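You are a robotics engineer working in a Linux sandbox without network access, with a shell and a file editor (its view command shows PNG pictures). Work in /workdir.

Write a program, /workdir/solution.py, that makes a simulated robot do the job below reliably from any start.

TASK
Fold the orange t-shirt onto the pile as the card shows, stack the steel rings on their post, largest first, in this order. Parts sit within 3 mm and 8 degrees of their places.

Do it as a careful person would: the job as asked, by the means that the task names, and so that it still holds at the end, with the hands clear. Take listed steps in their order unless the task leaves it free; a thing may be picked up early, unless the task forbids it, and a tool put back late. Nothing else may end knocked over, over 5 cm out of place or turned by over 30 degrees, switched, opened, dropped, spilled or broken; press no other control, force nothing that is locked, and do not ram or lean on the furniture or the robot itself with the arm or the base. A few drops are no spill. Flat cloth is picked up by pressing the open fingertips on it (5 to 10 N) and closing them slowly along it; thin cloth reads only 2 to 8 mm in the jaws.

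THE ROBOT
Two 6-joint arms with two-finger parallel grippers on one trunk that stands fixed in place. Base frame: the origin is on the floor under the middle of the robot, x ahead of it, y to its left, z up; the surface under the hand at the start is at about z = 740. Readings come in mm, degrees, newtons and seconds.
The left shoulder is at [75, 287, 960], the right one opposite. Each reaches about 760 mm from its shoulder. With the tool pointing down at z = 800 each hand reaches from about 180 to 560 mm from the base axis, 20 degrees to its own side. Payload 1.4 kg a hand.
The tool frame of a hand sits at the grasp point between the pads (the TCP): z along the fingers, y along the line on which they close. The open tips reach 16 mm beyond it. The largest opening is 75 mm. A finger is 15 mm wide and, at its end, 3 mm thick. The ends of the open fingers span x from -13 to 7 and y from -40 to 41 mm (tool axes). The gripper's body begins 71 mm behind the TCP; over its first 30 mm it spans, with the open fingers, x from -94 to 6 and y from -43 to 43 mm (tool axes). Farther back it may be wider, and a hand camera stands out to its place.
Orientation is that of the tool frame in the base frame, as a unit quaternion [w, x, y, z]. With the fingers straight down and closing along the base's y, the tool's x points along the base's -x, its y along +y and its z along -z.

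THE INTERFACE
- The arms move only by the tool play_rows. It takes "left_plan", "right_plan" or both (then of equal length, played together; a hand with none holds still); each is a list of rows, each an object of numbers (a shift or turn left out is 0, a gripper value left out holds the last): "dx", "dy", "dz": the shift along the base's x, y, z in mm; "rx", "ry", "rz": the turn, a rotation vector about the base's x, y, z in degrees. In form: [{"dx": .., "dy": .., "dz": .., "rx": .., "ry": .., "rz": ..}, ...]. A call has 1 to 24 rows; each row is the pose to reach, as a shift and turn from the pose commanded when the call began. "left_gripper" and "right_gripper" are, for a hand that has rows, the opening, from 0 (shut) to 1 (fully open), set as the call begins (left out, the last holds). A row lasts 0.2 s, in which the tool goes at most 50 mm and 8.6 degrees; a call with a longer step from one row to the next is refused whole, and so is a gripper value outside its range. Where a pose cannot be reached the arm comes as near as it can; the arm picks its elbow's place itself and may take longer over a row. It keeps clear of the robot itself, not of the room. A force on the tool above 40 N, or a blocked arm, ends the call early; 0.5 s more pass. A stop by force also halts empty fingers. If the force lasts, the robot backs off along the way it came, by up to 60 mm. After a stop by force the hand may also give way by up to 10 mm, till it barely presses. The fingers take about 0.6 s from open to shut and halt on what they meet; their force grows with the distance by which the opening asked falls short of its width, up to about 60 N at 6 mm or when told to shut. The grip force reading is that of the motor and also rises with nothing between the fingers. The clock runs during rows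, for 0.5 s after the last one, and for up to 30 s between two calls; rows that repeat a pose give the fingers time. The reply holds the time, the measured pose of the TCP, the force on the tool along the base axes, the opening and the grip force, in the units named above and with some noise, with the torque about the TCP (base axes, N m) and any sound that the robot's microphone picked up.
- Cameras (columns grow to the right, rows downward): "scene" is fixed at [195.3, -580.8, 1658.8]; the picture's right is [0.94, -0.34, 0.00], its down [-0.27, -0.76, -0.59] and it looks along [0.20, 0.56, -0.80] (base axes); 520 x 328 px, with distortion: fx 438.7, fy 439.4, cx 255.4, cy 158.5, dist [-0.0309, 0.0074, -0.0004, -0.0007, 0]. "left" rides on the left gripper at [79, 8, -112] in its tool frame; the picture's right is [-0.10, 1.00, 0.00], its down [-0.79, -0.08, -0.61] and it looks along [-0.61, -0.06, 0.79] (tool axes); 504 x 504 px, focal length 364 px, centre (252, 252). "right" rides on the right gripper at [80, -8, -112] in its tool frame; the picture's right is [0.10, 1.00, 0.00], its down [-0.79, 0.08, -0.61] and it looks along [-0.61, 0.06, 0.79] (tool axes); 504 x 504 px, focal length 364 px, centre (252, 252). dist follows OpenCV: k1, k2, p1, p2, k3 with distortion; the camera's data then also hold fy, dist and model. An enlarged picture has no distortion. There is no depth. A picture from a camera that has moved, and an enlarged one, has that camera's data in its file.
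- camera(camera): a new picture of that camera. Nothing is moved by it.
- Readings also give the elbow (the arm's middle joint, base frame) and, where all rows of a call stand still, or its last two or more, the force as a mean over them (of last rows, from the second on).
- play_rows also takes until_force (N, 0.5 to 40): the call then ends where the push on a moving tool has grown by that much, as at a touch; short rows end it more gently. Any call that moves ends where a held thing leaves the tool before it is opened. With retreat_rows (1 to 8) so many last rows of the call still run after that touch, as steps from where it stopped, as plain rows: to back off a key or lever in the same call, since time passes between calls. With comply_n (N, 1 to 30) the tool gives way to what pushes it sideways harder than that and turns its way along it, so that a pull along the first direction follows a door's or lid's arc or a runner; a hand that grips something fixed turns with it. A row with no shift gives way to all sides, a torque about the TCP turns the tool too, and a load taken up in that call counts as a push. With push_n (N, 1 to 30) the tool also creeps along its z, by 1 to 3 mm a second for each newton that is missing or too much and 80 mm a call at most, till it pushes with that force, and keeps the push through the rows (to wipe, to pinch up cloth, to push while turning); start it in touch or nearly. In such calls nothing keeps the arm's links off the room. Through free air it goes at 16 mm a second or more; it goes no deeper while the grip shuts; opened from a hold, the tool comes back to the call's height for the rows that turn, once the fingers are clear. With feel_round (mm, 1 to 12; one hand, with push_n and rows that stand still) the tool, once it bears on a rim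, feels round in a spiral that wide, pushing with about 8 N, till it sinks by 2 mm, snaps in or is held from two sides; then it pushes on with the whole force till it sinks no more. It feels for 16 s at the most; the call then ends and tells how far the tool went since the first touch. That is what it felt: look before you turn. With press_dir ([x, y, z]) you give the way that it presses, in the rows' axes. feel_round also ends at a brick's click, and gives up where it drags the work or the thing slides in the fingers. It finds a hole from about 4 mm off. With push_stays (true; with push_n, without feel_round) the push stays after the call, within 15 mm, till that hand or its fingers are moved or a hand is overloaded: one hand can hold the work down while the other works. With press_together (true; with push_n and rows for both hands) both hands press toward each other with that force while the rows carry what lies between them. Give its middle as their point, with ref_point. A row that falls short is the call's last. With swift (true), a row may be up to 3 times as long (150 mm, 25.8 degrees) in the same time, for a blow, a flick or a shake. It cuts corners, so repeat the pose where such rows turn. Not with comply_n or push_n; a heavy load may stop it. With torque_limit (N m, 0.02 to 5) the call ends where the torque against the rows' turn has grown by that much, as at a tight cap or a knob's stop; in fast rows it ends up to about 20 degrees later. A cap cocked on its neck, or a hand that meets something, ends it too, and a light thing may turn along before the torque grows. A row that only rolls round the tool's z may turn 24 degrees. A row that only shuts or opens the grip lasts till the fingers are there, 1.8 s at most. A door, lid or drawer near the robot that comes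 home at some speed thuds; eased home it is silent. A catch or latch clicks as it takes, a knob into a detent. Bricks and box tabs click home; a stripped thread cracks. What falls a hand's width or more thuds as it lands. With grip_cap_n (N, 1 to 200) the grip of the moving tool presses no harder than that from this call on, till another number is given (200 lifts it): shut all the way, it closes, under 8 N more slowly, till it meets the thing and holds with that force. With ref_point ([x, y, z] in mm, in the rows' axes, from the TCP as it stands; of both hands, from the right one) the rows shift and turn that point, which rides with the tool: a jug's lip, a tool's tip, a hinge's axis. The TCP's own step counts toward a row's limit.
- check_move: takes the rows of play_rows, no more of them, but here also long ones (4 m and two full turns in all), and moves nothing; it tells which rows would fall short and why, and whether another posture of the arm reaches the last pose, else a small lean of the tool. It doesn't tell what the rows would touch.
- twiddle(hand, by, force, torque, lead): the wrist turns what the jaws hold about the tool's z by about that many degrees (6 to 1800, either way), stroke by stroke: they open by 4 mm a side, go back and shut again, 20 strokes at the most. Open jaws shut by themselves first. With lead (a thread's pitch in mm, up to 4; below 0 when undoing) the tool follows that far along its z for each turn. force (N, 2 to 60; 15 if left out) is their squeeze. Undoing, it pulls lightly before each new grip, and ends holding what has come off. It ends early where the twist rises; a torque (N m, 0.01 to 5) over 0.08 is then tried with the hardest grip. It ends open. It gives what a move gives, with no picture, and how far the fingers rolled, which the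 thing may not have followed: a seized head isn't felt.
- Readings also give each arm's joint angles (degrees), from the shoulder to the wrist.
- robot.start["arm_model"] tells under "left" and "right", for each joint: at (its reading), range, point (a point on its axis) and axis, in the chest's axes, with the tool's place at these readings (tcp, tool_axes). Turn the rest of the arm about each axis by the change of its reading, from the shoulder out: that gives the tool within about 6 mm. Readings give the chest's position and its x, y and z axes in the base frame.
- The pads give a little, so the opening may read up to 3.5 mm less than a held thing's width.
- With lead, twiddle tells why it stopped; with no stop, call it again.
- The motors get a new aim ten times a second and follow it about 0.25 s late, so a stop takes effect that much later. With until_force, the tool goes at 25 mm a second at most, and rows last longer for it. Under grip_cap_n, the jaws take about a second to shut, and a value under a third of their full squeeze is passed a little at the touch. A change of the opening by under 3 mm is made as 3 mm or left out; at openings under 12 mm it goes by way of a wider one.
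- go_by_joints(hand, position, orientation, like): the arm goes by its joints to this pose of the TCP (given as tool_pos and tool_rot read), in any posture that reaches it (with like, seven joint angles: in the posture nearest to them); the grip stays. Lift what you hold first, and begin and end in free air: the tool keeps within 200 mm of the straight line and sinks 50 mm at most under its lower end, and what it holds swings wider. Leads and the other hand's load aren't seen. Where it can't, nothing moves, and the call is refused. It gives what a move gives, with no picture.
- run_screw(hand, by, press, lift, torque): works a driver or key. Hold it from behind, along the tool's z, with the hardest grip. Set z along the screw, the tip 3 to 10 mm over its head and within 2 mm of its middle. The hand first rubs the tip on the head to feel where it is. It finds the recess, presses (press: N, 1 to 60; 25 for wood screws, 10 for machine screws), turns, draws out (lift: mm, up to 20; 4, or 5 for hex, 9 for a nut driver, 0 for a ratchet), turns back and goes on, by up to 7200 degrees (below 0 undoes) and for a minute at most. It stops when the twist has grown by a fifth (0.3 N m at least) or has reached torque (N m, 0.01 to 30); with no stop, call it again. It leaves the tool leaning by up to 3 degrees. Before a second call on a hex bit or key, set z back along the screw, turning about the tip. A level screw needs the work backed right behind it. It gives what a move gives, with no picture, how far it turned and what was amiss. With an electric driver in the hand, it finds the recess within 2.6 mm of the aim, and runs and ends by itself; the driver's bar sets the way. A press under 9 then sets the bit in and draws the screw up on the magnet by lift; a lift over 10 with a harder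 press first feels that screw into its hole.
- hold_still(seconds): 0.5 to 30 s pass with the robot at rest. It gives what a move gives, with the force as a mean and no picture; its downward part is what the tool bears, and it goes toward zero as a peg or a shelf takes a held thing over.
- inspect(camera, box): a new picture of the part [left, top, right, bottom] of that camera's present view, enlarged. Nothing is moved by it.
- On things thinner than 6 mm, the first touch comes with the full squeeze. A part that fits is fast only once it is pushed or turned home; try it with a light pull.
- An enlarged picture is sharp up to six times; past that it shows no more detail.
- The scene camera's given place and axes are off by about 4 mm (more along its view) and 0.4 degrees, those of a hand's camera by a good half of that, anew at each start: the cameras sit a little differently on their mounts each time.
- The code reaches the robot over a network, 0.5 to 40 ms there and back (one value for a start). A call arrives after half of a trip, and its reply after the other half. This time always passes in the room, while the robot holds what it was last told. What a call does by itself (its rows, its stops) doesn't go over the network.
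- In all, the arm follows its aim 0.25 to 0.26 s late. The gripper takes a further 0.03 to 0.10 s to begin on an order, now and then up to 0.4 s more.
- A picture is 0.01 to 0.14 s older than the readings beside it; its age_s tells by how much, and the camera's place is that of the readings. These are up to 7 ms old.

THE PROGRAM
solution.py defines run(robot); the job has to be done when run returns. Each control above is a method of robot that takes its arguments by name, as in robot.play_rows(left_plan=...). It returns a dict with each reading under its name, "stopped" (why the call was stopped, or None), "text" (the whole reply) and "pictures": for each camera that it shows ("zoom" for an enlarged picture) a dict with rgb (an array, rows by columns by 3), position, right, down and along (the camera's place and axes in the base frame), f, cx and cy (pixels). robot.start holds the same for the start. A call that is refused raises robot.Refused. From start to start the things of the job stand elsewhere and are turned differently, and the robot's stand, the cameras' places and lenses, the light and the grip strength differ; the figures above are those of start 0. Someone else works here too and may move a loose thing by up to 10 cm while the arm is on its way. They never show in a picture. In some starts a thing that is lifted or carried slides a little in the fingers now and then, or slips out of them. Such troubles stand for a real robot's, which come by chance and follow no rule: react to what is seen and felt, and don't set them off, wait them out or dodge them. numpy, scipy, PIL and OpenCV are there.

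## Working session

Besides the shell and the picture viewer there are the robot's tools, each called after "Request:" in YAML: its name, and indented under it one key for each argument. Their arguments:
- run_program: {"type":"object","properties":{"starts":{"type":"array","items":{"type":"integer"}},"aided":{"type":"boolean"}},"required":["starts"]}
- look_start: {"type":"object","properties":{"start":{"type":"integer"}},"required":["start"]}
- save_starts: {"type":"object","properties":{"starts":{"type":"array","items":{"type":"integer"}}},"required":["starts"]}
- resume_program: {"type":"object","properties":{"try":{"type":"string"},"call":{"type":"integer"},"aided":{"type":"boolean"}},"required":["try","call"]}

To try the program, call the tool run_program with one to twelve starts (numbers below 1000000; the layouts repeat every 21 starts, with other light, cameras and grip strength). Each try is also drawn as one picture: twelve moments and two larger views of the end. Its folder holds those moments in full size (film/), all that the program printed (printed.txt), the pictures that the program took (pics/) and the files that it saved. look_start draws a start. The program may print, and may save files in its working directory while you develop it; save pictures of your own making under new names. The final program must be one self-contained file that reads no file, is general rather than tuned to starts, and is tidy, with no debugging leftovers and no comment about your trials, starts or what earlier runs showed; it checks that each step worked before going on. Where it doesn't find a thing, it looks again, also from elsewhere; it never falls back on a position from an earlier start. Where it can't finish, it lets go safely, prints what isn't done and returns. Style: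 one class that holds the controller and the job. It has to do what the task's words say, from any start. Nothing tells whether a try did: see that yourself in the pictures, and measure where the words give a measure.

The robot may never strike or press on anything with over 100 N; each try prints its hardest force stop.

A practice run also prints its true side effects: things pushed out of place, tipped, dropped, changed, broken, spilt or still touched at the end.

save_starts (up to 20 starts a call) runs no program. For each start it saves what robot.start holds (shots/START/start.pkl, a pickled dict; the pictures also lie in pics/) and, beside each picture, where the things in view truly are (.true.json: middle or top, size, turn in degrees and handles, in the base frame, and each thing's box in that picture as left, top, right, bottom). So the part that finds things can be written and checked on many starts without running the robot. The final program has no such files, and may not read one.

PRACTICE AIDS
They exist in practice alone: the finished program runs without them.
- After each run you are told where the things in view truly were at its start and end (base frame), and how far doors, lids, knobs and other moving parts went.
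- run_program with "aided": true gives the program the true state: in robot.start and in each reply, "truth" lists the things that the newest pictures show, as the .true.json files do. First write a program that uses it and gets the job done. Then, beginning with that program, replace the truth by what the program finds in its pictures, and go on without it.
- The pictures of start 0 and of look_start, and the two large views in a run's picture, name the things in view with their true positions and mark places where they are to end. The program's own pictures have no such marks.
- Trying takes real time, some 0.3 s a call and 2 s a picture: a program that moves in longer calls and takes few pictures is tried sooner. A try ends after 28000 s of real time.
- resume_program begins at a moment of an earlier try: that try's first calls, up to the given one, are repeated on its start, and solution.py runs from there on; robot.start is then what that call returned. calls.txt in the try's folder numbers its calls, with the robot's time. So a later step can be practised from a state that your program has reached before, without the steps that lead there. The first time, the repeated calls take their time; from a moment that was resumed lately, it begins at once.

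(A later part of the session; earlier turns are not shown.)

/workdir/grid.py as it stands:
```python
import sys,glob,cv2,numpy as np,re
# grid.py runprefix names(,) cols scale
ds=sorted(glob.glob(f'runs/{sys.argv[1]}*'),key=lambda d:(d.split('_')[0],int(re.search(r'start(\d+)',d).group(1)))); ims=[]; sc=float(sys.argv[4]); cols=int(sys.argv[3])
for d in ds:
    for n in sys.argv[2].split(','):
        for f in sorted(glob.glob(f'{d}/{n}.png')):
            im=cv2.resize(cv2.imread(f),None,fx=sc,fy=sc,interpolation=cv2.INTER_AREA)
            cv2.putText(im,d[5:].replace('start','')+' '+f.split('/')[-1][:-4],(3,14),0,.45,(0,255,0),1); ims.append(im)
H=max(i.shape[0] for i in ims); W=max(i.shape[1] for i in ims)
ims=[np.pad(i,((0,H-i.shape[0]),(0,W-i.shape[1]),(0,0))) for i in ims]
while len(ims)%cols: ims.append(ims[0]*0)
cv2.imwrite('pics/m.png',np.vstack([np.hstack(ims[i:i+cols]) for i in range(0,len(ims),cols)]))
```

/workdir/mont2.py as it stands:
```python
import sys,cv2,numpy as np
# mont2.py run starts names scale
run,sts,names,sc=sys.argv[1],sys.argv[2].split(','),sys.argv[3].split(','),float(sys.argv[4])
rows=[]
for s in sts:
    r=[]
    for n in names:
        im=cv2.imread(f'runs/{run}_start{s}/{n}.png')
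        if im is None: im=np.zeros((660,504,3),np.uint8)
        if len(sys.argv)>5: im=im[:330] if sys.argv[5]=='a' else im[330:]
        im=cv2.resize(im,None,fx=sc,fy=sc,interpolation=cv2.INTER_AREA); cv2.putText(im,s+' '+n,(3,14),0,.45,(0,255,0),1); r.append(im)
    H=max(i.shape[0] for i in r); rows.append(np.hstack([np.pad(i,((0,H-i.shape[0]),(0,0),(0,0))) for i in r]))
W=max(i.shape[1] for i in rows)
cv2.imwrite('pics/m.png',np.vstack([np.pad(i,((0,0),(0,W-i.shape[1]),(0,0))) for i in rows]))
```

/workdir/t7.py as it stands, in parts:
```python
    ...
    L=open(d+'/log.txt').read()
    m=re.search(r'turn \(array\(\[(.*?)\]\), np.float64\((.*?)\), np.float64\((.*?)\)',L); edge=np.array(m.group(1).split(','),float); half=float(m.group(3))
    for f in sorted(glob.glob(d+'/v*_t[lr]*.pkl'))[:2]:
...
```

```bash
cd /workdir; python3 grid.py 033 res0,res1 6 0.75; for d in runs/033*; do echo == $d; grep -E "^\{|^pile|UNFIN|Error|behind|RESULT|RINGS" $d/log.txt | cut -c1-215 | tr '\n' '~' | sed 's/~  behind/ b/g' | tr '~' '\n'; done; cat runs/033_start2089/log.txt | cut -c1-200
```

```text
== runs/033_start2019
{'short': 50, 'bite': 60, 'lean': 28, 'low': 26, 'up': 0, 'open': 30, 'near': -112, 'sweep': 45, 'cuffup': 0, 'pats': ((60, 0), (-10, 0), (-75, 0))}
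pile [ 296.6 -128.8   -1.8] true [ 300. -141.    0.] err [-3.4 12.2] -1.8
pile2 [ 297.2 -155.9   -1. ] true [ 300. -141.    0.] err [ -2.8 -14.9] -1.0 b left True b right False b left True b right False b left True b right False
UNFINISHED the folded shirt could not be picked up
RINGS 176 230.3
UNFINISHED the 40 mm ring is not on the post
== runs/033_start2043
{'short': 60, 'bite': 60, 'lean': 10, 'low': 26, 'up': 0, 'open': 30, 'near': -112, 'sweep': 45, 'cuffup': 6, 'pats': ((60, 0), (-10, 0), (-75, 0))}
pile [ 283.3 -116.5    1.8] true [ 292. -121.    2.] err [-8.5  4.8] -0.2
pile2 [ 290.6 -124.2    1.4] true [ 292. -121.    2.] err [-1.6 -3.1] -0.6 b left True b right False b left True b right False b left True b right False
UNFINISHED the folded shirt could not be picked up
RINGS 174 220.2
RINGS DONE 493.1
== runs/033_start2067
{'short': 50, 'bite': 70, 'lean': 28, 'low': 40, 'up': -10, 'open': 30, 'near': -112, 'sweep': 45, 'cuffup': 6, 'pats': ((60, 0), (-10, 0), (-75, 0))}
pile [ 281.  -189.4    1. ] true [ 289. -177.    5.] err [ -9.  -11.6] -4.0
pile2 [ 288.9 -186.3    1.7] true [ 289. -177.    5.] err [-0.9 -9.2] -3.3 b left True b right False b left True b right False b left False b right False
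RESULT rect [[-96, 52], [-81, -99], [129, -75], [84, 101]] own [[91, 74, 55], [119, -56, 51], [-8, 33, 61], [18, -16, 53], [71, -18, 55]] top 87.0 pile [ 289. -177.    5.]
RESULT rect [[-98, 53], [-81, -97], [129, -78], [85, 100]] own [[92, 73, 54], [118, -52, 44], [-8, 34, 54], [19, -16, 53], [70, -22, 47]] top 83.0 pile [ 288. -177.    5.]
RINGS 214 287.8
RINGS DONE 508.9
== runs/033_start2089
{'short': 60, 'bite': 70, 'lean': 28, 'low': 26, 'up': 0, 'open': 30, 'near': -122, 'sweep': 45, 'cuffup': 0, 'pats': ((60, 0), (-10, 0), (-75, 0))}
pile [ 293.8 -135.6    1.1] true [ 285. -148.    0.] err [ 8.8 12.4] 1.1
UNFINISHED the sleeves were not found
    except Unfinished as e: print('UNFINISHED',e); b.let_go(HANDS,FREE,60)
AttributeError: 'C' object has no attribute 'ref'. Did you mean: 'rec'?
== runs/033_start2113
{'short': 50, 'bite': 60, 'lean': 10, 'low': 26, 'up': 0, 'open': 30, 'near': -122, 'sweep': 60, 'cuffup': 0, 'pats': ((60, 0), (-10, 0), (-75, 0))}
pile [ 292.2 -175.9    1.4] true [ 295. -171.    1.] err [-2.9 -4.8] 0.4
pile2 [ 297.5 -159.3    0.8] true [ 295. -171.    1.] err [ 2.7 11.7] -0.2 b left False b right False
RESULT rect [[-95, -65], [91, -47], [118, 57], [-76, 119]] own [[92, 26, 49], [76, -27, 64], [14, 9, 63], [9, 7, 70], [69, -2, 72]] top 98.0 pile [ 295. -171.    1.]
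RESULT rect [[-96, -62], [89, -52], [119, 58], [-77, 119]] own [[93, 24, 48], [82, -20, 56], [16, 11, 63], [11, 7, 66], [73, 0, 70]] top 84.0 pile [ 295. -171.    1.]
RINGS 167 264.4
RINGS DONE 543.2
== runs/033_start2136
{'short': 60, 'bite': 60, 'lean': 28, 'low': 40, 'up': -10, 'open': 30, 'near': -122, 'sweep': 60, 'cuffup': 6, 'pats': ((60, 0), (-10, 0), (-75, 0))}
pile [ 284.8 -189.7    1.8] true [ 290. -198.    3.] err [-4.8  8.5] -1.2
pile2 [ 289.7 -202.9    1.4] true [ 290. -198.    3.] err [-0.5 -4.9] -1.6 b left False b right False
RESULT rect [[-22, 237], [-48, -74], [79, -84], [101, 141]] own [[12, 208, 17], [87, 133, 9], [-21, -67, 44], [-83, 155, 12], [83, 7, 43]] top 87.0 pile [ 290. -198.    3.]
RESULT rect [[-26, 237], [-48, -75], [79, -85], [99, 143]] own [[9, 208, 17], [85, 135, 9], [-21, -68, 43], [-86, 154, 12], [82, 9, 43]] top 86.0 pile [ 290. -198.    2.]
RINGS 175 263.4
RINGS DONE 474.1
== runs/033_start2158
{'short': 50, 'bite': 70, 'lean': 28, 'low': 26, 'up': 0, 'open': 50, 'near': -112, 'sweep': 60, 'cuffup': 6, 'pats': ((60, 0), (-10, 0), (-75, 0))}
pile [ 299.6 -198.    -1.2] true [ 297. -204.    1.] err [2.7 5.9] -2.2
pile2 [ 292.4 -218.8    3.8] true [ 297. -204.    1.] err [ -4.9 -14.7] 2.8 b left False b right False
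RESULT rect [[-88, 56], [-75, -126], [103, -96], [82, 74]] own [[90, 28, 63], [88, -74, 53], [1, 26, 53], [13, -17, 54], [78, -4, 49]] top 85.0 pile [ 297. -204.    1.]
RESULT rect [[-89, 57], [-76, -124], [105, -98], [82, 75]] own [[90, 26, 63], [89, -74, 48], [3, 26, 51], [15, -17, 55], [79, -3, 49]] top 80.0 pile [ 297. -204.    1.]
RINGS 191 285.2
RINGS DONE 557.9
== runs/033_start2180
{'short': 60, 'bite': 70, 'lean': 10, 'low': 26, 'up': 0, 'open': 50, 'near': -112, 'sweep': 60, 'cuffup': 0, 'pats': ((60, 0), (-10, 0), (-75, 0))}
pile [ 285.2 -169.9   -3.3] true [ 295. -155.   -5.] err [ -8.5 -15.6] 1.7
pile2 [ 292.7 -167.4   -3.4] true [ 295. -155.   -5.] err [ -1.3 -12.5] 1.6 b left False b right False
RESULT rect [[-51, 200], [-38, -92], [83, -83], [-20, 210]] own [[-36, 182, 4], [44, 151, 9], [24, 19, 48], [21, -20, 47], [98, -6, 43]] top 88.0 pile [ 295. -155.   -5.]
RESULT rect [[-51, 200], [-40, -92], [87, -88], [-21, 209]] own [[-36, 182, 4], [43, 151, 9], [22, 18, 49], [22, -21, 47], [98, -5, 43]] top 79.0 pile [ 295. -155.   -5.]
RINGS 183 283.9
RINGS DONE 822.1
== runs/033_start2203
{'short': 50, 'bite': 60, 'lean': 28, 'low': 40, 'up': -10, 'open': 50, 'near': -112, 'sweep': 32, 'cuffup': 0, 'pats': ((60, 0), (-10, 0), (-75, 0))}
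pile [ 299.9 -259.9    9.6] true [ 305. -254.    6.] err [-5.7 -5.4] 3.6
pile2 [ 301.2 -252.9    7.5] true [ 305. -254.    6.] err [-3.7  1.5] 1.5 b left True b right True b left True b right False b left True b right False
UNFINISHED the folded shirt could not be picked up
RINGS 195 245.5
RINGS DONE 568.2
== runs/033_start2209
{'short': 60, 'bite': 60, 'lean': 28, 'low': 26, 'up': 0, 'open': 50, 'near': -122, 'sweep': 32, 'cuffup': 6, 'pats': ((60, 0), (-10, 0), (-75, 0))}
pile [ 348.9 -239.5    1.2] true [ 341. -236.    3.] err [ 7.7 -3.9] -1.8
pile2 [ 341.  -249.3    4.7] true [ 341. -236.    3.] err [ -0.7 -13.3] 1.7 b left True b right False b left False b right False
RESULT rect [[-100, 73], [-117, -102], [70, -85], [58, 83]] own [[78, 59, 55], [70, -58, 43], [-1, 6, 47], [-4, -14, 61], [71, 3, 43]] top 87.0 pile [ 341. -236.    3.]
RESULT rect [[-101, 74], [-116, -103], [75, -87], [61, 82]] own [[81, 57, 54], [70, -60, 43], [0, 2, 46], [-1, -15, 59], [73, 3, 43]] top 79.0 pile [ 341. -236.    3.]
RINGS 206 286.3
RINGS DONE 602.3
== runs/033_start2234
{'short': 50, 'bite': 70, 'lean': 10, 'low': 26, 'up': 0, 'open': 50, 'near': -122, 'sweep': 32, 'cuffup': 6, 'pats': ((60, 0), (-10, 0), (-75, 0))}
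pile [ 285.8 -161.9   -1. ] true [ 297. -151.    0.] err [-11.2 -10.9] -1.0
pile2 [ 293.5 -168.5   -0.2] true [ 297. -151.    0.] err [ -3.5 -17.5] -0.2 b left True b right False b left True b right False b left True b right False
UNFINISHED the folded shirt could not be picked up
RINGS 177 227.6
RINGS DONE 1161.9
== runs/033_start2249
{'short': 60, 'bite': 70, 'lean': 28, 'low': 40, 'up': -10, 'open': 50, 'near': -122, 'sweep': 32, 'cuffup': 0, 'pats': ((60, 0), (-10, 0), (-75, 0))}
pile [ 264.5 -166.9    5.5] true [ 288. -162.    4.] err [-23.8  -3.3] 1.5
pile2 [ 284.5 -193.5    5.7] true [ 288. -162.    4.] err [ -5.7 -31.2] 1.7 b left False b right False
RESULT rect [[-107, 31], [-85, -143], [81, -114], [77, 66]] own [[80, 34, 55], [70, -92, 47], [-13, -9, 57], [1, 5, 61], [61, -32, 47]] top 90.0 pile [ 288. -162.    4.]
RESULT rect [[-109, 31], [-83, -141], [82, -113], [77, 67]] own [[82, 31, 49], [70, -96, 45], [-10, -10, 52], [4, 4, 60], [65, -36, 47]] top 82.0 pile [ 288. -162.    4.]
RINGS 172 258.6
RINGS DONE 725.3
{'short': 60, 'bite': 70, 'lean': 28, 'low': 26, 'up': 0, 'open': 30, 'near': -122, 'sweep': 45, 'cuffup': 0, 'pats': ((60, 0), (-10, 0), (-75, 0))}
  print [ 282.4 -138.     1.3]
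  print [ 281.8 -135.9    1.1]
pile [ 293.8 -135.6    1.1] true [ 285. -148.    0.] err [ 8.8 12.4] 1.1
o0 [[200, 98, 2], [178, 431, 2], [518, 539, 3], [551, 35, 3], [622, 293, 2]] top 8.0
  outline [185.5 263.3   3.8] [-1.6  1.2 -1.   0.8 -1.7  1.9]
  cuff [-0.2  8.9]
  cuff None
UNFINISHED the sleeves were not found
  [18] laid t=30.6 rt=49 | [503.6  68.3 764.3] e[ 0.2  0.4 -1.7] z[ 0.1 -0.1] Fz0.3 o30.1 | [ 196.2 -521.4 1000.1] e[-3.8 -1.4  0.1] z[-0.  0.] Fz-1.2 o0.0
Traceback (most recent call last):
  File "solution.py", line 1431, in run
    try: b.fold_shirt(); b.bend=52; b.over(b.perch); b.pat(); b.over(b.perch); b.side_view()
         ~~~~~~~~~~~~^^
  File "solution.py", line 892, in fold_shirt
    self.fold_sides()
    ~~~~~~~~~~~~~~~^^
  File "solution.py", line 877, in fold_sides
    cuff = self.find_shirt()
  File "solution.py", line 613, in find_shirt
    raise Unfinished('the sleeves were not found')
<run_path>.Unfinished: the sleeves were not found

During handling of the above exception, another exception occurred:

Traceback (most recent call last):
  File "solution.py", line 1432, in run
    except Unfinished as e: print('UNFINISHED',e); b.let_go(HANDS,FREE,60)
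                                                   ~~~~~~~~^^^^^^^^^^^^^^^
  File "solution.py", line 1357, in let_go
    s.snapshot(s.tag+'2'); print('  laid',*s.tl(s.ref))
                                                ^^^^^
AttributeError: 'C' object has no attribute 'ref'. Did you mean: 'rec'?
```

View /workdir/pics/m.png

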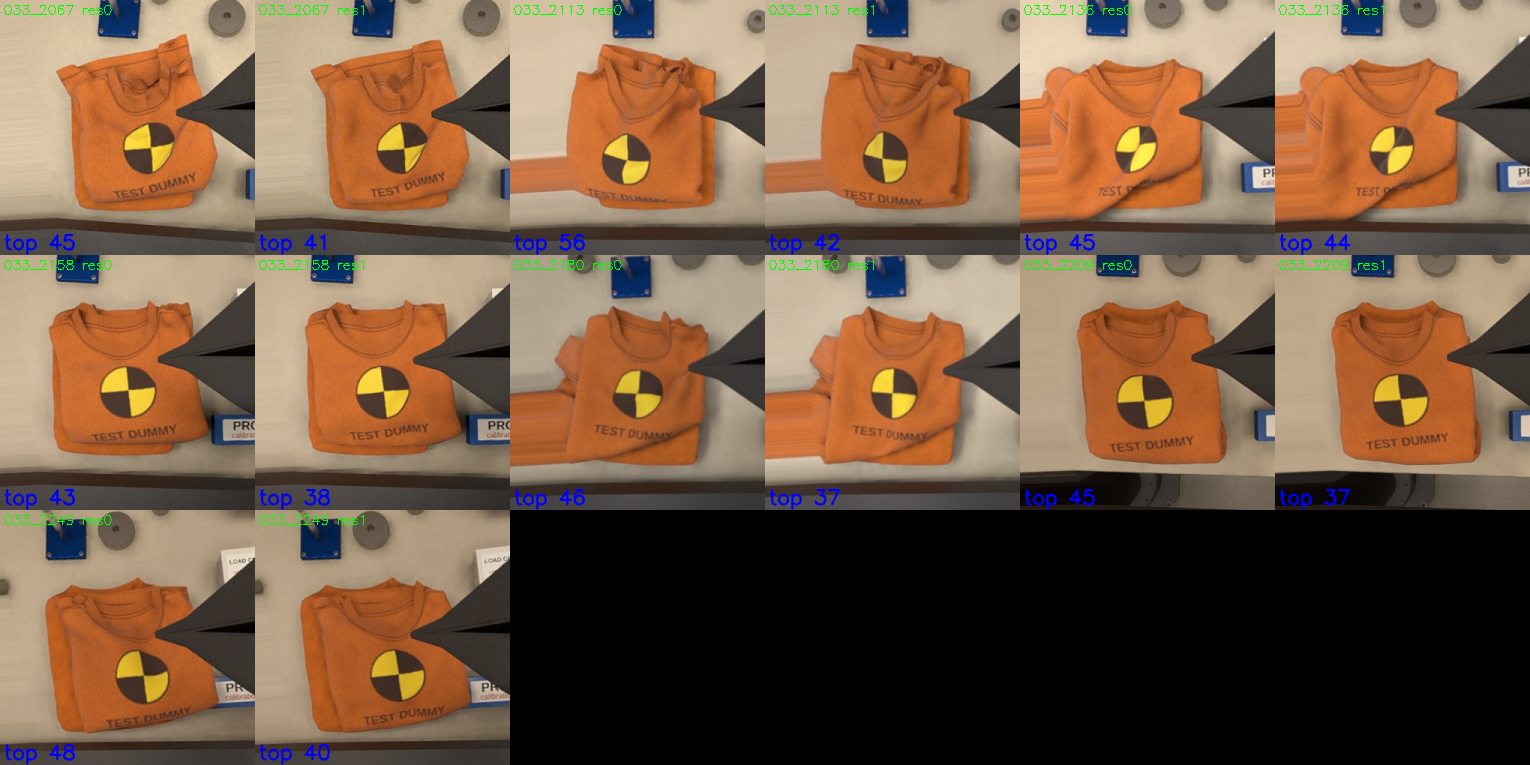

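```bash
cd /workdir && for d in runs/033*; do echo == $d; awk '/CHECK hem/{f=1} /RINGS/{f=0} f' $d/log.txt | grep -E "freed|turn \(|held|lifted|box" | tail -n +2 | sed 's/array//g; s/np.float64//g; s/  */ /g' | cut -c1-200 | head -12; done
```

```text
== runs/033_start2019
 freed [[253, -58, 23], [246, 79, 26], [189, 10, 19], [196, 17, 11], [259, 6, 2]] top 49.0
 box [411.3 243.1 3.1] [206.7 185.8] ends [-107.4 112. ] L [95, 92, 0, 0, 0] R [95, 93, 95, 94, 94]
 box [400.7 211.6 -4.2] [209.5 181.8] ends [-116.1 107.6] L [91, 92, 0, 0, 0] R [92, 88, 91, 92, 95]
 turn (([292.7, 219.6, -4.2]), (214.6115586687103), (90.89168277648639))
 held {'left': ([44. , 63.3, 3.7]), 'right': ([ 42.9, -64.1, 0.9])} [[45, 72, 31], [35, -66, 35], [75, -1, 17], [69, -9, 9], [10, 4, 2]] top 42.0
 lifted [[71, 74, 98], [65, -66, 101], [80, -3, 30], [72, -9, 14], [15, 8, 25]] top 105.0
 held {'left': ([56. , 69.6, 4.7])} [[55, 76, 23], [38, -65, 40], [80, -1, 18], [76, -7, 10], [17, 12, 2]] top 43.0
 lifted [[82, 78, 92], [65, -66, 101], [83, -2, 31], [78, -6, 15], [25, 16, 30]] top 107.0
 held {'left': ([60.8, 68.1, 4.3])} [[60, 73, 18], [39, -66, 42], [81, -1, 17], [79, -7, 10], [20, 14, 2]] top 45.0
 lifted [[87, 73, 87], [65, -67, 101], [84, -2, 32], [81, -6, 16], [29, 17, 32]] top 106.0
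 freed [[25, 428, 12], [3, 294, 29], [75, 353, 18], [73, 347, 10], [14, 373, 2]] top 42.0
== runs/033_start2043
 freed [[223, -58, 19], [211, 65, 23], [167, -54, 10], [163, 56, 5], [239, -10, 2]] top 43.0
 box [382.4 249.3 -1.1] [210.8 166.8] ends [-111.9 115.1] L [65, 86, 99, 0, 0] R [83, 83, 84, 86, 85]
 box [405. 196.8 0. ] [216.9 181.8] ends [-121.7 111.3] L [95, 92, 88, 0, 0] R [92, 95, 97, 91, 78]
 turn (([291.1, 196.7, 0. ]), (224.03451873146193), (90.91130103321876))
 held {'left': ([52.4, 62.1, 1.8]), 'right': ([ 47.5, -67.7, 6.4])} [[54, 60, 23], [42, -63, 15], [90, 45, 9], [81, -64, 5], [17, 7, 5]] top 39.0
 lifted [[82, 61, 89], [69, -62, 79], [92, 42, 13], [91, -67, 19], [31, 4, 41]] top 99.0
 held {'left': ([68.2, 57.3, 3.2])} [[70, 65, 18], [45, -64, 20], [105, 41, 10], [90, -69, 5], [26, 5, 2]] top 39.0
 lifted [[96, 66, 85], [70, -63, 79], [103, 38, 13], [94, -71, 20], [38, 3, 41]] top 97.0
 held {'left': ([78.3, 56. , 4.8])} [[81, 65, 16], [45, -61, 20], [115, 37, 10], [91, -70, 5], [34, 9, 3]] top 38.0
 lifted [[109, 65, 83], [69, -64, 81], [112, 34, 14], [96, -75, 22], [44, 4, 41]] top 93.0
 freed [[89, 387, 26], [46, 249, 23], [126, 345, 10], [98, 237, 5], [42, 319, 2]] top 40.0
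== runs/033_start2067
 freed [[266, -46, 24], [239, 83, 26], [198, -38, 9], [201, 15, 12], [270, 2, 2]] top 43.0
 box [419.9 162.1 0.4] [209.3 167. ] ends [-107.3 114.8] L [81, 93, 0, 0, 0] R [85, 82, 84, 86, 85]
 box [391.8 210.7 -0.1] [215.3 179.7] ends [-120.2 110.3] L [91, 91, 0, 0, 0] R [95, 90, 93, 92, 84]
 turn (([279.1, 210.9, -0.1]), (221.7347945760764), (89.83527999094224))
 held {'left': ([61.4, 62.8, 4.4]), 'right': ([ 43. , -40. , 11.3])} [[58, 62, 28], [48, -52, 41], [89, 47, 9], [76, -4, 10], [18, 8, 7]] top 48.0
 lifted [[84, 64, 93], [75, -53, 105], [101, 48, 34], [94, -4, 44], [37, -5, 51]] top 113.0
 held {'left': ([74.1, 65.3, 3.3])} [[71, 75, 22], [51, -53, 47], [97, 47, 8], [80, -4, 9], [24, 9, 7]] top 55.0
 lifted [[96, 77, 87], [76, -56, 103], [97, 41, 14], [94, -8, 37], [46, -3, 43]] top 110.0
 held {'left': ([80.3, 66.6, 4.7])} [[77, 90, 26], [53, -54, 48], [104, 45, 7], [84, -6, 9], [31, 7, 2]] top 55.0
 lifted [[103, 92, 91], [76, -53, 104], [117, 47, 43], [103, -3, 52], [46, 1, 52]] top 112.0
 freed [[91, 74, 55], [119, -56, 51], [-8, 33, 61], [18, -16, 53], [71, -18, 55]] top 87.0
== runs/033_start2089
== runs/033_start2113
 freed [[218, -51, 28], [221, 61, 22], [196, 19, 24], [194, 12, 14], [249, 6, 2]] top 50.0
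 box [379.1 193.2 11.7] [208. 191.] ends [-106.6 113.8] L [95, 97, 98, 97, 0] R [97, 95, 98, 99, 97]
 box [409. 194.7 3.2] [210.4 192.4] ends [-117.1 108. ] L [96, 98, 98, 0, 0] R [93, 96, 100, 100, 98]
 turn (([300.2, 188.5, 3.2]), (215.5625836007914), (96.224408087633))
 held {'left': ([52.2, 61.7, 1.7]), 'right': ([ 39.5, -48.6, 8.4])} [[51, 41, 28], [31, -39, 19], [64, -15, 14], [66, -7, 10], [16, 7, 12]] top 46.0
 lifted [[77, 43, 89], [60, -42, 88], [74, -12, 41], [73, -4, 32], [37, 14, 58]] top 107.0
 freed [[92, 26, 49], [76, -27, 64], [14, 9, 63], [9, 7, 70], [69, -2, 72]] top 98.0
== runs/033_start2136
 freed [[222, -57, 28], [227, 78, 21], [209, -6, 25], [209, 12, 15], [270, 0, 2]] top 44.0
 box [407.5 197.6 -4.7] [220.6 182.6] ends [-115.5 120.6] L [90, 95, 0, 0, 0] R [90, 91, 94, 95, 92]
 box [404.3 190.3 -5.1] [227.9 184.4] ends [-124.4 118.6] L [93, 96, 0, 0, 0] R [91, 94, 95, 94, 93]
 turn (([287.4, 200.7, -5.1]), (234.19585349285327), (92.20090091150922))
 held {'left': ([43.5, 72.5, 3.1]), 'right': ([ 43.3, -79.2, 5.2])} [[59, 70, 18], [60, -69, 17], [76, 18, 17], [77, -2, 11], [32, 7, 9]] top 42.0
 lifted [[94, 71, 66], [96, -67, 64], [92, 18, 44], [91, -2, 39], [63, 6, 78]] top 86.0
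 freed [[12, 208, 17], [87, 133, 9], [-21, -67, 44], [-83, 155, 12], [83, 7, 43]] top 87.0
== runs/033_start2158
 freed [[255, -43, 22], [240, 76, 24], [192, -34, 10], [195, 7, 16], [263, -5, 2]] top 49.0
 box [415.1 178.3 -7.5] [208.2 179. ] ends [-111.7 114.1] L [93, 0, 0, 0, 0] R [89, 89, 91, 92, 92]
 box [398.9 214.8 5.3] [213.9 187.5] ends [-118.4 110.3] L [95, 95, 0, 0, 0] R [98, 96, 95, 95, 96]
 turn (([288.7, 204.5, 5.3]), (219.60630595842434), (93.75176761457179))
 held {'left': ([59. , 79.8, 4.9]), 'right': ([ 53.7, -64. , 7.2])} [[32, 55, 25], [53, -64, 29], [80, 41, 10], [78, -2, 12], [36, 6, 11]] top 44.0
 lifted [[59, 55, 88], [78, -65, 89], [97, 43, 47], [96, -1, 47], [63, 6, 72]] top 100.0
 freed [[90, 28, 63], [88, -74, 53], [1, 26, 53], [13, -17, 54], [78, -4, 49]] top 85.0
== runs/033_start2180
 freed [[164, -93, 39], [200, 31, 39], [197, -45, 20], [187, -15, 15], [255, -43, 2]] top 56.0
 box [410.8 142.4 -6.9] [206.7 181.8] ends [-109.7 114.4] L [89, 93, 0, 96, 94] R [88, 88, 91, 97, 94]
 box [382.7 201.2 34.8] [213. 192.2] ends [-119.1 110. ] L [96, 95, 104, 100, 0] R [93, 98, 100, 99, 97]
 box [422.7 193.3 -3.5] [214.3 180.1] ends [-118.3 113.3] L [99, 0, 0, 0, 89] R [88, 93, 94, 92, 87]
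 turn (([312.5, 200.1, -3.5]), (221.46848184007854), (90.03840615061148))
 held {'left': ([60.5, 63.3, 5.2]), 'right': ([ 47.8, -32.9, 12.2])} [[126, 82, 35], [32, -4, 17], [85, 43, 18], [73, -4, 14], [32, 20, 6]] top 57.0
 lifted [[152, 83, 37], [72, 0, 93], [115, 43, 57], [101, -4, 60], [60, 20, 72]] top 107.0
 freed [[-36, 182, 4], [44, 151, 9], [24, 19, 48], [21, -20, 47], [98, -6, 43]] top 88.0
== runs/033_start2203
 freed [[210, -72, 45], [232, 50, 27], [173, -68, 10], [167, 48, 10], [258, -14, 2]] top 52.0
 box [391.2 145.3 1. ] [212.9 187.4] ends [-109.7 117.5] L [97, 96, 91, 0, 0] R [96, 95, 94, 95, 96]
 box [391.6 211. -10.6] [220.3 183.6] ends [-120.3 113.5] L [92, 94, 0, 0, 96] R [92, 91, 91, 94, 96]
 turn (([280.1, 231.8, -10.6]), (225.6163508610976), (91.82308355315185))
 held {'left': ([51.2, 76.2, 5.9]), 'right': ([ 42.1, -49.3, 13. ])} [[47, 65, 21], [43, -53, 20], [99, 62, 9], [99, -54, 10], [13, 12, 2]] top 40.0
 lifted [[77, 70, 89], [68, -55, 90], [100, 62, 12], [100, -55, 11], [12, 11, 2]] top 99.0
 freed [[72, 534, 20], [41, 424, 29], [142, 517, 9], [107, 406, 10], [43, 497, 2]] top 38.0
 held {'left': ([63.7, 85.3, 5.5]), 'right': ([ 44.5, -45.9, 11.8])} [[54, 79, 11], [45, -47, 34], [110, 66, 9], [95, -50, 9], [27, 23, 9]] top 43.0
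 lifted [[79, 87, 80], [72, -50, 104], [106, 61, 21], [110, -53, 33], [43, 0, 47]] top 113.0
 held {'left': ([64.4, 83.5, 6.8])} [[62, 98, 12], [47, -48, 40], [111, 64, 9], [98, -52, 10], [28, 18, 10]] top 49.0
 lifted [[91, 103, 78], [72, -51, 102], [108, 59, 20], [108, -54, 31], [43, 0, 46]] top 111.0
 freed [[107, 569, 20], [44, 427, 33], [147, 511, 9], [104, 402, 11], [49, 492, 2]] top 39.0
== runs/033_start2209
 freed [[226, -59, 42], [215, 64, 31], [215, -19, 15], [201, 0, 12], [270, 0, 2]] top 50.0
 box [406.7 160.5 3.2] [217.2 181.7] ends [-113.3 118.5] L [95, 90, 0, 0, 0] R [90, 93, 93, 93, 90]
 box [398.7 203.9 -7.4] [222. 178.3] ends [-120.9 114.8] L [90, 92, 0, 0, 0] R [88, 92, 91, 89, 91]
 turn (([285.4, 218.6, -7.4]), (227.64593175458248), (89.15002739636134))
 held {'left': ([48.8, 70.5, 3.7]), 'right': ([ 51.7, -32.7, 15.5])} [[52, 74, 22], [57, -42, 13], [69, 36, 14], [82, 18, 10], [18, 15, 2]] top 42.0
 lifted [[79, 79, 88], [85, -42, 81], [72, 37, 21], [85, 18, 14], [26, 18, 29]] top 88.0
 held {'left': ([56.2, 73.9, 4.1])} [[58, 86, 23], [59, -42, 18], [80, 43, 12], [91, 22, 10], [43, 27, 10]] top 43.0
 lifted [[87, 91, 89], [86, -39, 79], [101, 47, 52], [105, 27, 39], [67, 38, 72]] top 89.0
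 freed [[78, 59, 55], [70, -58, 43], [-1, 6, 47], [-4, -14, 61], [71, 3, 43]] top 87.0
== runs/033_start2234
 freed [[192, -71, 35], [215, 67, 43], [173, -55, 10], [171, -10, 16], [246, -13, 2]] top 52.0
 box [403.2 212.5 2.8] [195.2 183.7] ends [-103.1 107.8] L [92, 96, 0, 0, 0] R [92, 91, 93, 94, 97]
 box [395. 211. 1.8] [206.2 193.4] ends [-112.8 106.7] L [98, 99, 0, 0, 0] R [97, 98, 99, 99, 98]
 turn (([289.2, 207.7, 1.8]), (210.8732542554222), (96.71906994337631))
 held {'left': ([52.3, 70.3, 7.4]), 'right': ([ 46.1, -29.8, 14.1])} [[51, 82, 27], [44, -42, 41], [88, 54, 10], [84, 9, 11], [16, 14, 8]] top 57.0
 lifted [[78, 85, 95], [72, -44, 105], [90, 52, 16], [93, 8, 26], [34, 4, 42]] top 121.0
 held {'left': ([63.8, 70.4, 7.4])} [[52, 92, 30], [49, -45, 49], [94, 55, 9], [90, 7, 14], [21, 9, 3]] top 64.0
 lifted [[78, 94, 96], [70, -43, 104], [95, 55, 17], [97, 8, 28], [33, 2, 34]] top 120.0
 held {'left': ([68.9, 74.2, 8.4])} [[34, 92, 21], [50, -44, 48], [100, 58, 9], [94, 9, 16], [24, 13, 3]] top 64.0
 lifted [[40, 68, 73], [71, -44, 103], [99, 55, 15], [99, 8, 27], [36, 4, 34]] top 119.0
 freed [[10, 470, 5], [4, 313, 28], [90, 417, 10], [85, 367, 15], [12, 373, 2]] top 44.0
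== runs/033_start2249
 freed [[207, -96, 49], [207, 25, 43], [216, -67, 28], [220, -63, 12], [280, -58, 2]] top 62.0
 box [427.5 203.2 0.9] [220.6 177. ] ends [-114.2 120.9] L [91, 89, 0, 94, 84] R [94, 88, 90, 91, 90]
 box [399.8 220.6 4.9] [227.1 177.3] ends [-123.7 116.6] L [89, 90, 0, 0, 0] R [80, 92, 90, 91, 89]
 turn (([283.6, 210.5, 4.9]), (231.66291969849885), (88.66132495382492))
 held {'left': ([55.8, 60.6, 10.2]), 'right': ([ 52.6, -57.8, 10.6])} [[54, 54, 22], [48, -65, 16], [79, 26, 15], [68, 21, 13], [22, 0, 4]] top 39.0
 lifted [[80, 54, 90], [74, -70, 75], [92, 25, 47], [84, 22, 48], [35, -13, 52]] top 99.0
 freed [[80, 34, 55], [70, -92, 47], [-13, -9, 57], [1, 5, 61], [61, -32, 47]] top 90.0
```

```bash
cd /workdir && python3 mont2.py 033 2019,2043,2203,2234,2136,2180 h3,tp,t0,tl,tll 0.5
```

```text
[ WARN:0@0.255] global loadsave.cpp:275 findDecoder imread_('runs/033_start2136/tll.png'): can't open/read file: check file path/integrity
[ WARN:0@0.296] global loadsave.cpp:275 findDecoder imread_('runs/033_start2180/tll.png'): can't open/read file: check file path/integrity
```

View /workdir/pics/m.png

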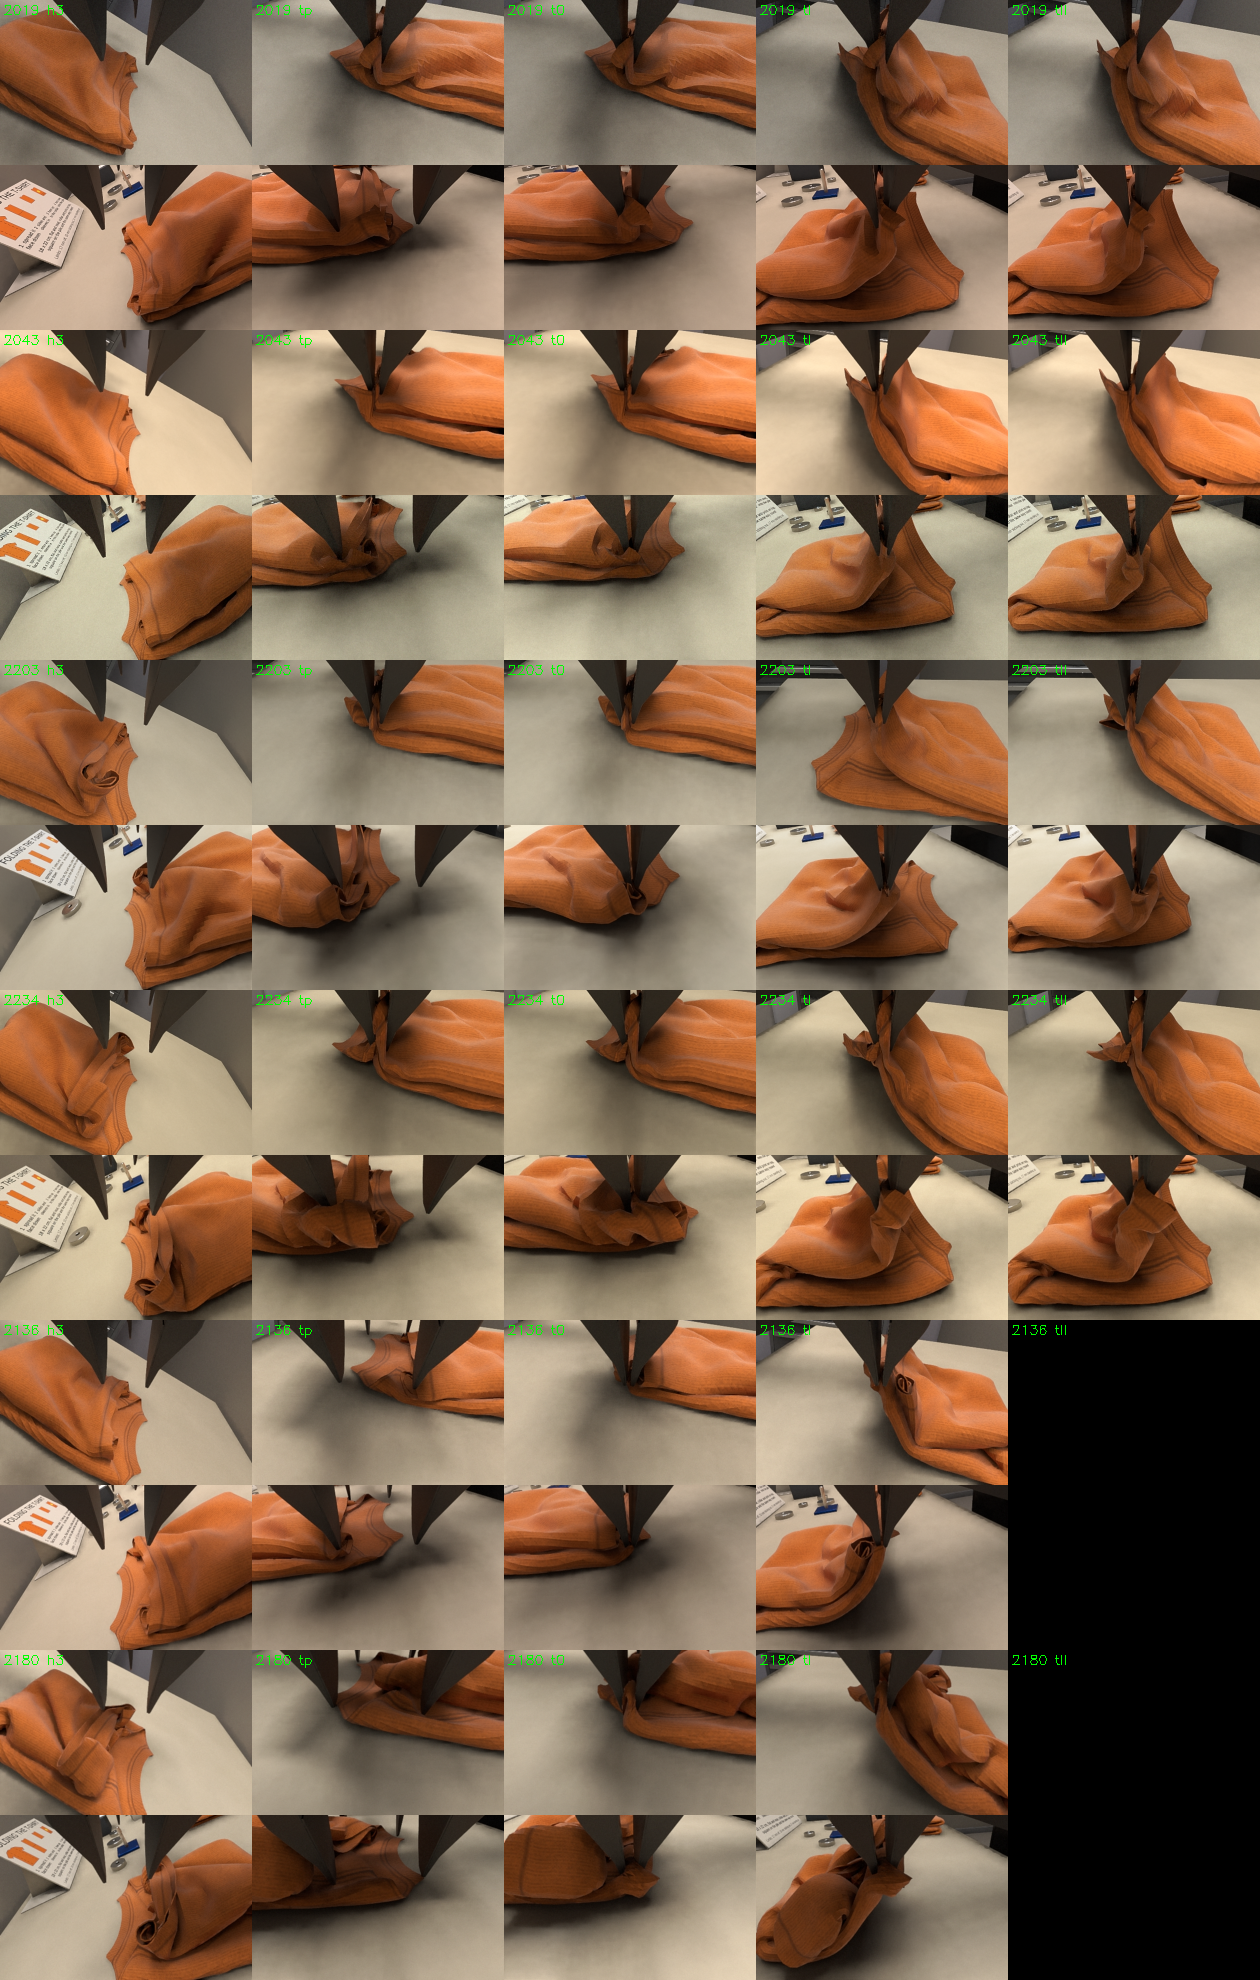

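```bash
cd /workdir && nproc; python3 mont2.py 033 2067,2113,2158,2209,2249 t1,t2,t3,side,h2,o2 0.48; for s in 2067 2113 2158 2209 2249; do echo $s; awk '/CHECK turn/{f=1} /RINGS/{f=0} f' runs/033_start$s/log.txt | grep -E "hang|laid|freed|pat " | sed 's/  */ /g' | cut -c1-200; done; grep -h turned runs/033*/log.txt | grep "turned 1" | cut -c1-130; grep -h "^  outline" runs/03[013]*/log.txt | awk 'NR%3==2' | sed 's/.*\] \[//; s/\]//' | awk '{for(i=1;i<=6;i++){s[i]+=$i;q[i]+=$i*$i};n++} END{for(i=1;i<=6;i++)printf "%.1f+-%.1f ",s[i]/n,sqrt(q[i]/n-(s[i]/n)^2); print n}'
```

```text
2
2067
 [127] laid t=188.5 rt=1496 | [350.6 274.6 755.8] e[-6. 1.1 -2.5] z[ 0. -0.5] Fz1.3 o8.0
 [150] laid t=203.7 rt=1753 | [362.6 275.3 756.1] e[-6.6 -0.8 -1.2] z[ 0. -0.5] Fz1.8 o7.0
 hang [[-110, 85, 233], [-118, -60, 261], [-112, 34, 158], [-102, -9, 185], [-154, -17, 221]] top 270.0
 [176] laid t=230.4 rt=2150 | [ 335.7 -128.7 820.6] e[ 3.6 1. -1.4] z[-0.3 -0.6] Fz0.5 o4.4 | [ 337.1 -240.4 821.3] e[ 1.7 -0.2 -0.7] z[-0.4 0.4] Fz-0.7 o7.1
 laid [[56, 75, 90], [62, -70, 107], [-5, 32, 65], [19, -17, 53], [50, -28, 91]] top 123.0
 freed [[91, 74, 55], [119, -56, 51], [-8, 33, 61], [18, -16, 53], [71, -18, 55]] top 87.0
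 pat 60 0 z788 top 43.0 [[-96, 52], [-81, -99], [128, -78], [84, 100]] neck [69, -22, 47]
 pat -10 0 z790 top 41.0 [[-97, 53], [-81, -99], [128, -78], [84, 101]] neck [69, -22, 47]
 pat -75 0 z788 top 41.0 [[-98, 53], [-81, -97], [129, -78], [85, 100]] neck [70, -22, 47]
2113
 hang [[-128, 50, 254], [-133, -32, 245], [-136, 0, 195], [-147, 3, 188], [-170, 20, 233]] top 272.0
 [129] laid t=206.9 rt=1669 | [ 347.9 -100.3 807.8] e[-0.6 1.1 -0.2] z[-0.1 -0.5] Fz0.5 o5.8 | [ 352.5 -215.1 807.9] e[ 2.5 0.7 -0.1] z[-0.2 0.4] Fz0.3 o4.2
 laid [[53, 47, 87], [53, -28, 84], [15, 10, 63], [10, 7, 68], [35, 18, 103]] top 111.0
 freed [[92, 26, 49], [76, -27, 64], [14, 9, 63], [9, 7, 70], [69, -2, 72]] top 98.0
 pat 60 0 z789 top 52.0 [[-96, -65], [86, -52], [118, 57], [-76, 119]] neck [70, -1, 71]
 pat -10 0 z789 top 42.0 [[-94, -65], [89, -53], [118, 57], [-76, 119]] neck [72, -1, 70]
 pat -75 0 z789 top 42.0 [[-96, -62], [89, -52], [119, 58], [-77, 119]] neck [73, 0, 70]
2158
 hang [[-133, 37, 236], [-116, -84, 250], [-98, 23, 186], [-95, -22, 192], [-128, -12, 225]] top 262.0
 [153] laid t=230.8 rt=2017 | [ 331.4 -149.1 813.6] e[ 0.2 -6.9 5.6] z[-0.3 -0.7] Fz0.5 o6.3 | [ 344.6 -283.8 808.5] e[3.7 5.8 0.5] z[-0.4 0.3] Fz2.1 o7.6
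 laid [[31, 38, 93], [56, -80, 82], [3, 26, 52], [13, -18, 53], [30, -8, 77]] top 93.0
 freed [[90, 28, 63], [88, -74, 53], [1, 26, 53], [13, -17, 54], [78, -4, 49]] top 85.0
 pat 60 0 z789 top 43.0 [[-88, 56], [-74, -126], [105, -97], [82, 75]] neck [78, -3, 48]
 pat -10 0 z791 top 40.0 [[-87, 57], [-73, -126], [105, -98], [82, 75]] neck [79, -3, 48]
 pat -75 0 z788 top 38.0 [[-89, 57], [-76, -124], [105, -98], [82, 75]] neck [79, -3, 49]
2209
 [142] laid t=205.2 rt=1673 | [353.7 280.9 757.3] e[-5.1 0.8 -0.5] z[-0. -0.5] Fz1.3 o3.4
 hang [[-122, 62, 244], [-123, -71, 249], [-88, 10, 173], [-104, -13, 172], [-140, 9, 234]] top 256.0
 [167] laid t=231.0 rt=2047 | [ 392.5 -191.1 812.3] e[-1.6 -1.6 4.4] z[-0.2 -0.8] Fz1.7 o3.1 | [ 405.5 -298.9 807.5] e[ 2.5 0.8 -0.5] z[-0.5 0.3] Fz0.9 o1.7
 laid [[59, 64, 71], [64, -68, 71], [0, 6, 46], [-2, -14, 61], [55, 4, 82]] top 99.0
 freed [[78, 59, 55], [70, -58, 43], [-1, 6, 47], [-4, -14, 61], [71, 3, 43]] top 87.0
 pat 60 0 z783 top 45.0 [[-100, 73], [-117, -102], [71, -86], [59, 81]] neck [71, 3, 43]
 pat -10 0 z792 top 39.0 [[-100, 74], [-116, -103], [76, -86], [61, 82]] neck [73, 3, 43]
 pat -75 0 z791 top 37.0 [[-101, 74], [-116, -103], [75, -87], [61, 82]] neck [73, 3, 43]
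2249
 hang [[-119, 37, 239], [-130, -96, 248], [-106, -2, 167], [-112, 7, 180], [-159, -37, 233]] top 256.0
 [133] laid t=203.2 rt=1719 | [ 330.2 -128.3 821.8] e[ 2.3 -0.6 -0.2] z[-0.3 -0.6] Fz0.7 o5.0 | [ 340.5 -251. 821.4] e[ 0.4 -1.6 -0.6] z[-0.5 0.3] Fz0.4 o7.4
 laid [[52, 35, 81], [49, -98, 82], [-11, -9, 57], [3, 4, 60], [35, -39, 88]] top 103.0
 freed [[80, 34, 55], [70, -92, 47], [-13, -9, 57], [1, 5, 61], [61, -32, 47]] top 90.0
 pat 60 0 z786 top 46.0 [[-107, 31], [-85, -143], [82, -116], [77, 67]] neck [63, -34, 48]
 pat -10 0 z789 top 41.0 [[-107, 31], [-85, -142], [82, -115], [77, 67]] neck [65, -35, 47]
 pat -75 0 z788 top 40.0 [[-109, 31], [-83, -141], [82, -113], [77, 67]] neck [65, -36, 47]
  turned 1 True [[10, -73, 7], [11, 82, 6], [365, 8, 24], [372, 12, 12], [437, 0, 2]] top 43.0
  turned 1 True [[13, -68, 6], [17, 65, 6], [368, -17, 29], [350, 63, 8], [433, 2, 2]] top 37.0
  turned 1 True [[9, -74, 7], [18, 75, 7], [374, -12, 26], [365, 17, 14], [435, 6, 2]] top 45.0
  turned 1 True [[17, -62, 6], [15, 68, 6], [376, 23, 36], [381, 8, 17], [434, 5, 2]] top 47.0
  turned 1 True [[9, -71, 7], [16, 74, 6], [374, 0, 39], [370, 8, 17], [433, 5, 2]] top 42.0
  turned 1 True [[12, -69, 7], [14, 61, 6], [374, -5, 33], [364, 15, 20], [433, 9, 2]] top 44.0
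  turned 1 True [[15, -69, 6], [17, 69, 5], [381, 18, 30], [365, 38, 13], [436, 7, 2]] top 39.0
  turned 1 True [[14, -81, 7], [15, 74, 6], [352, -53, 20], [340, 60, 13], [437, 6, 2]] top 24.0
  turned 1 True [[6, -78, 7], [11, 57, 6], [376, 8, 41], [363, 5, 18], [432, 10, 2]] top 45.0
  turned 1 True [[13, -77, 7], [13, 83, 7], [367, -17, 30], [361, 9, 16], [439, 5, 2]] top 42.0
  turned 1 True [[14, -69, 6], [10, 72, 7], [370, 3, 41], [374, -5, 15], [434, 2, 2]] top 46.0
0.2+-1.8 0.5+-2.4 -0.5+-2.5 0.3+-3.1 -0.4+-2.8 1.0+-3.9 35
```

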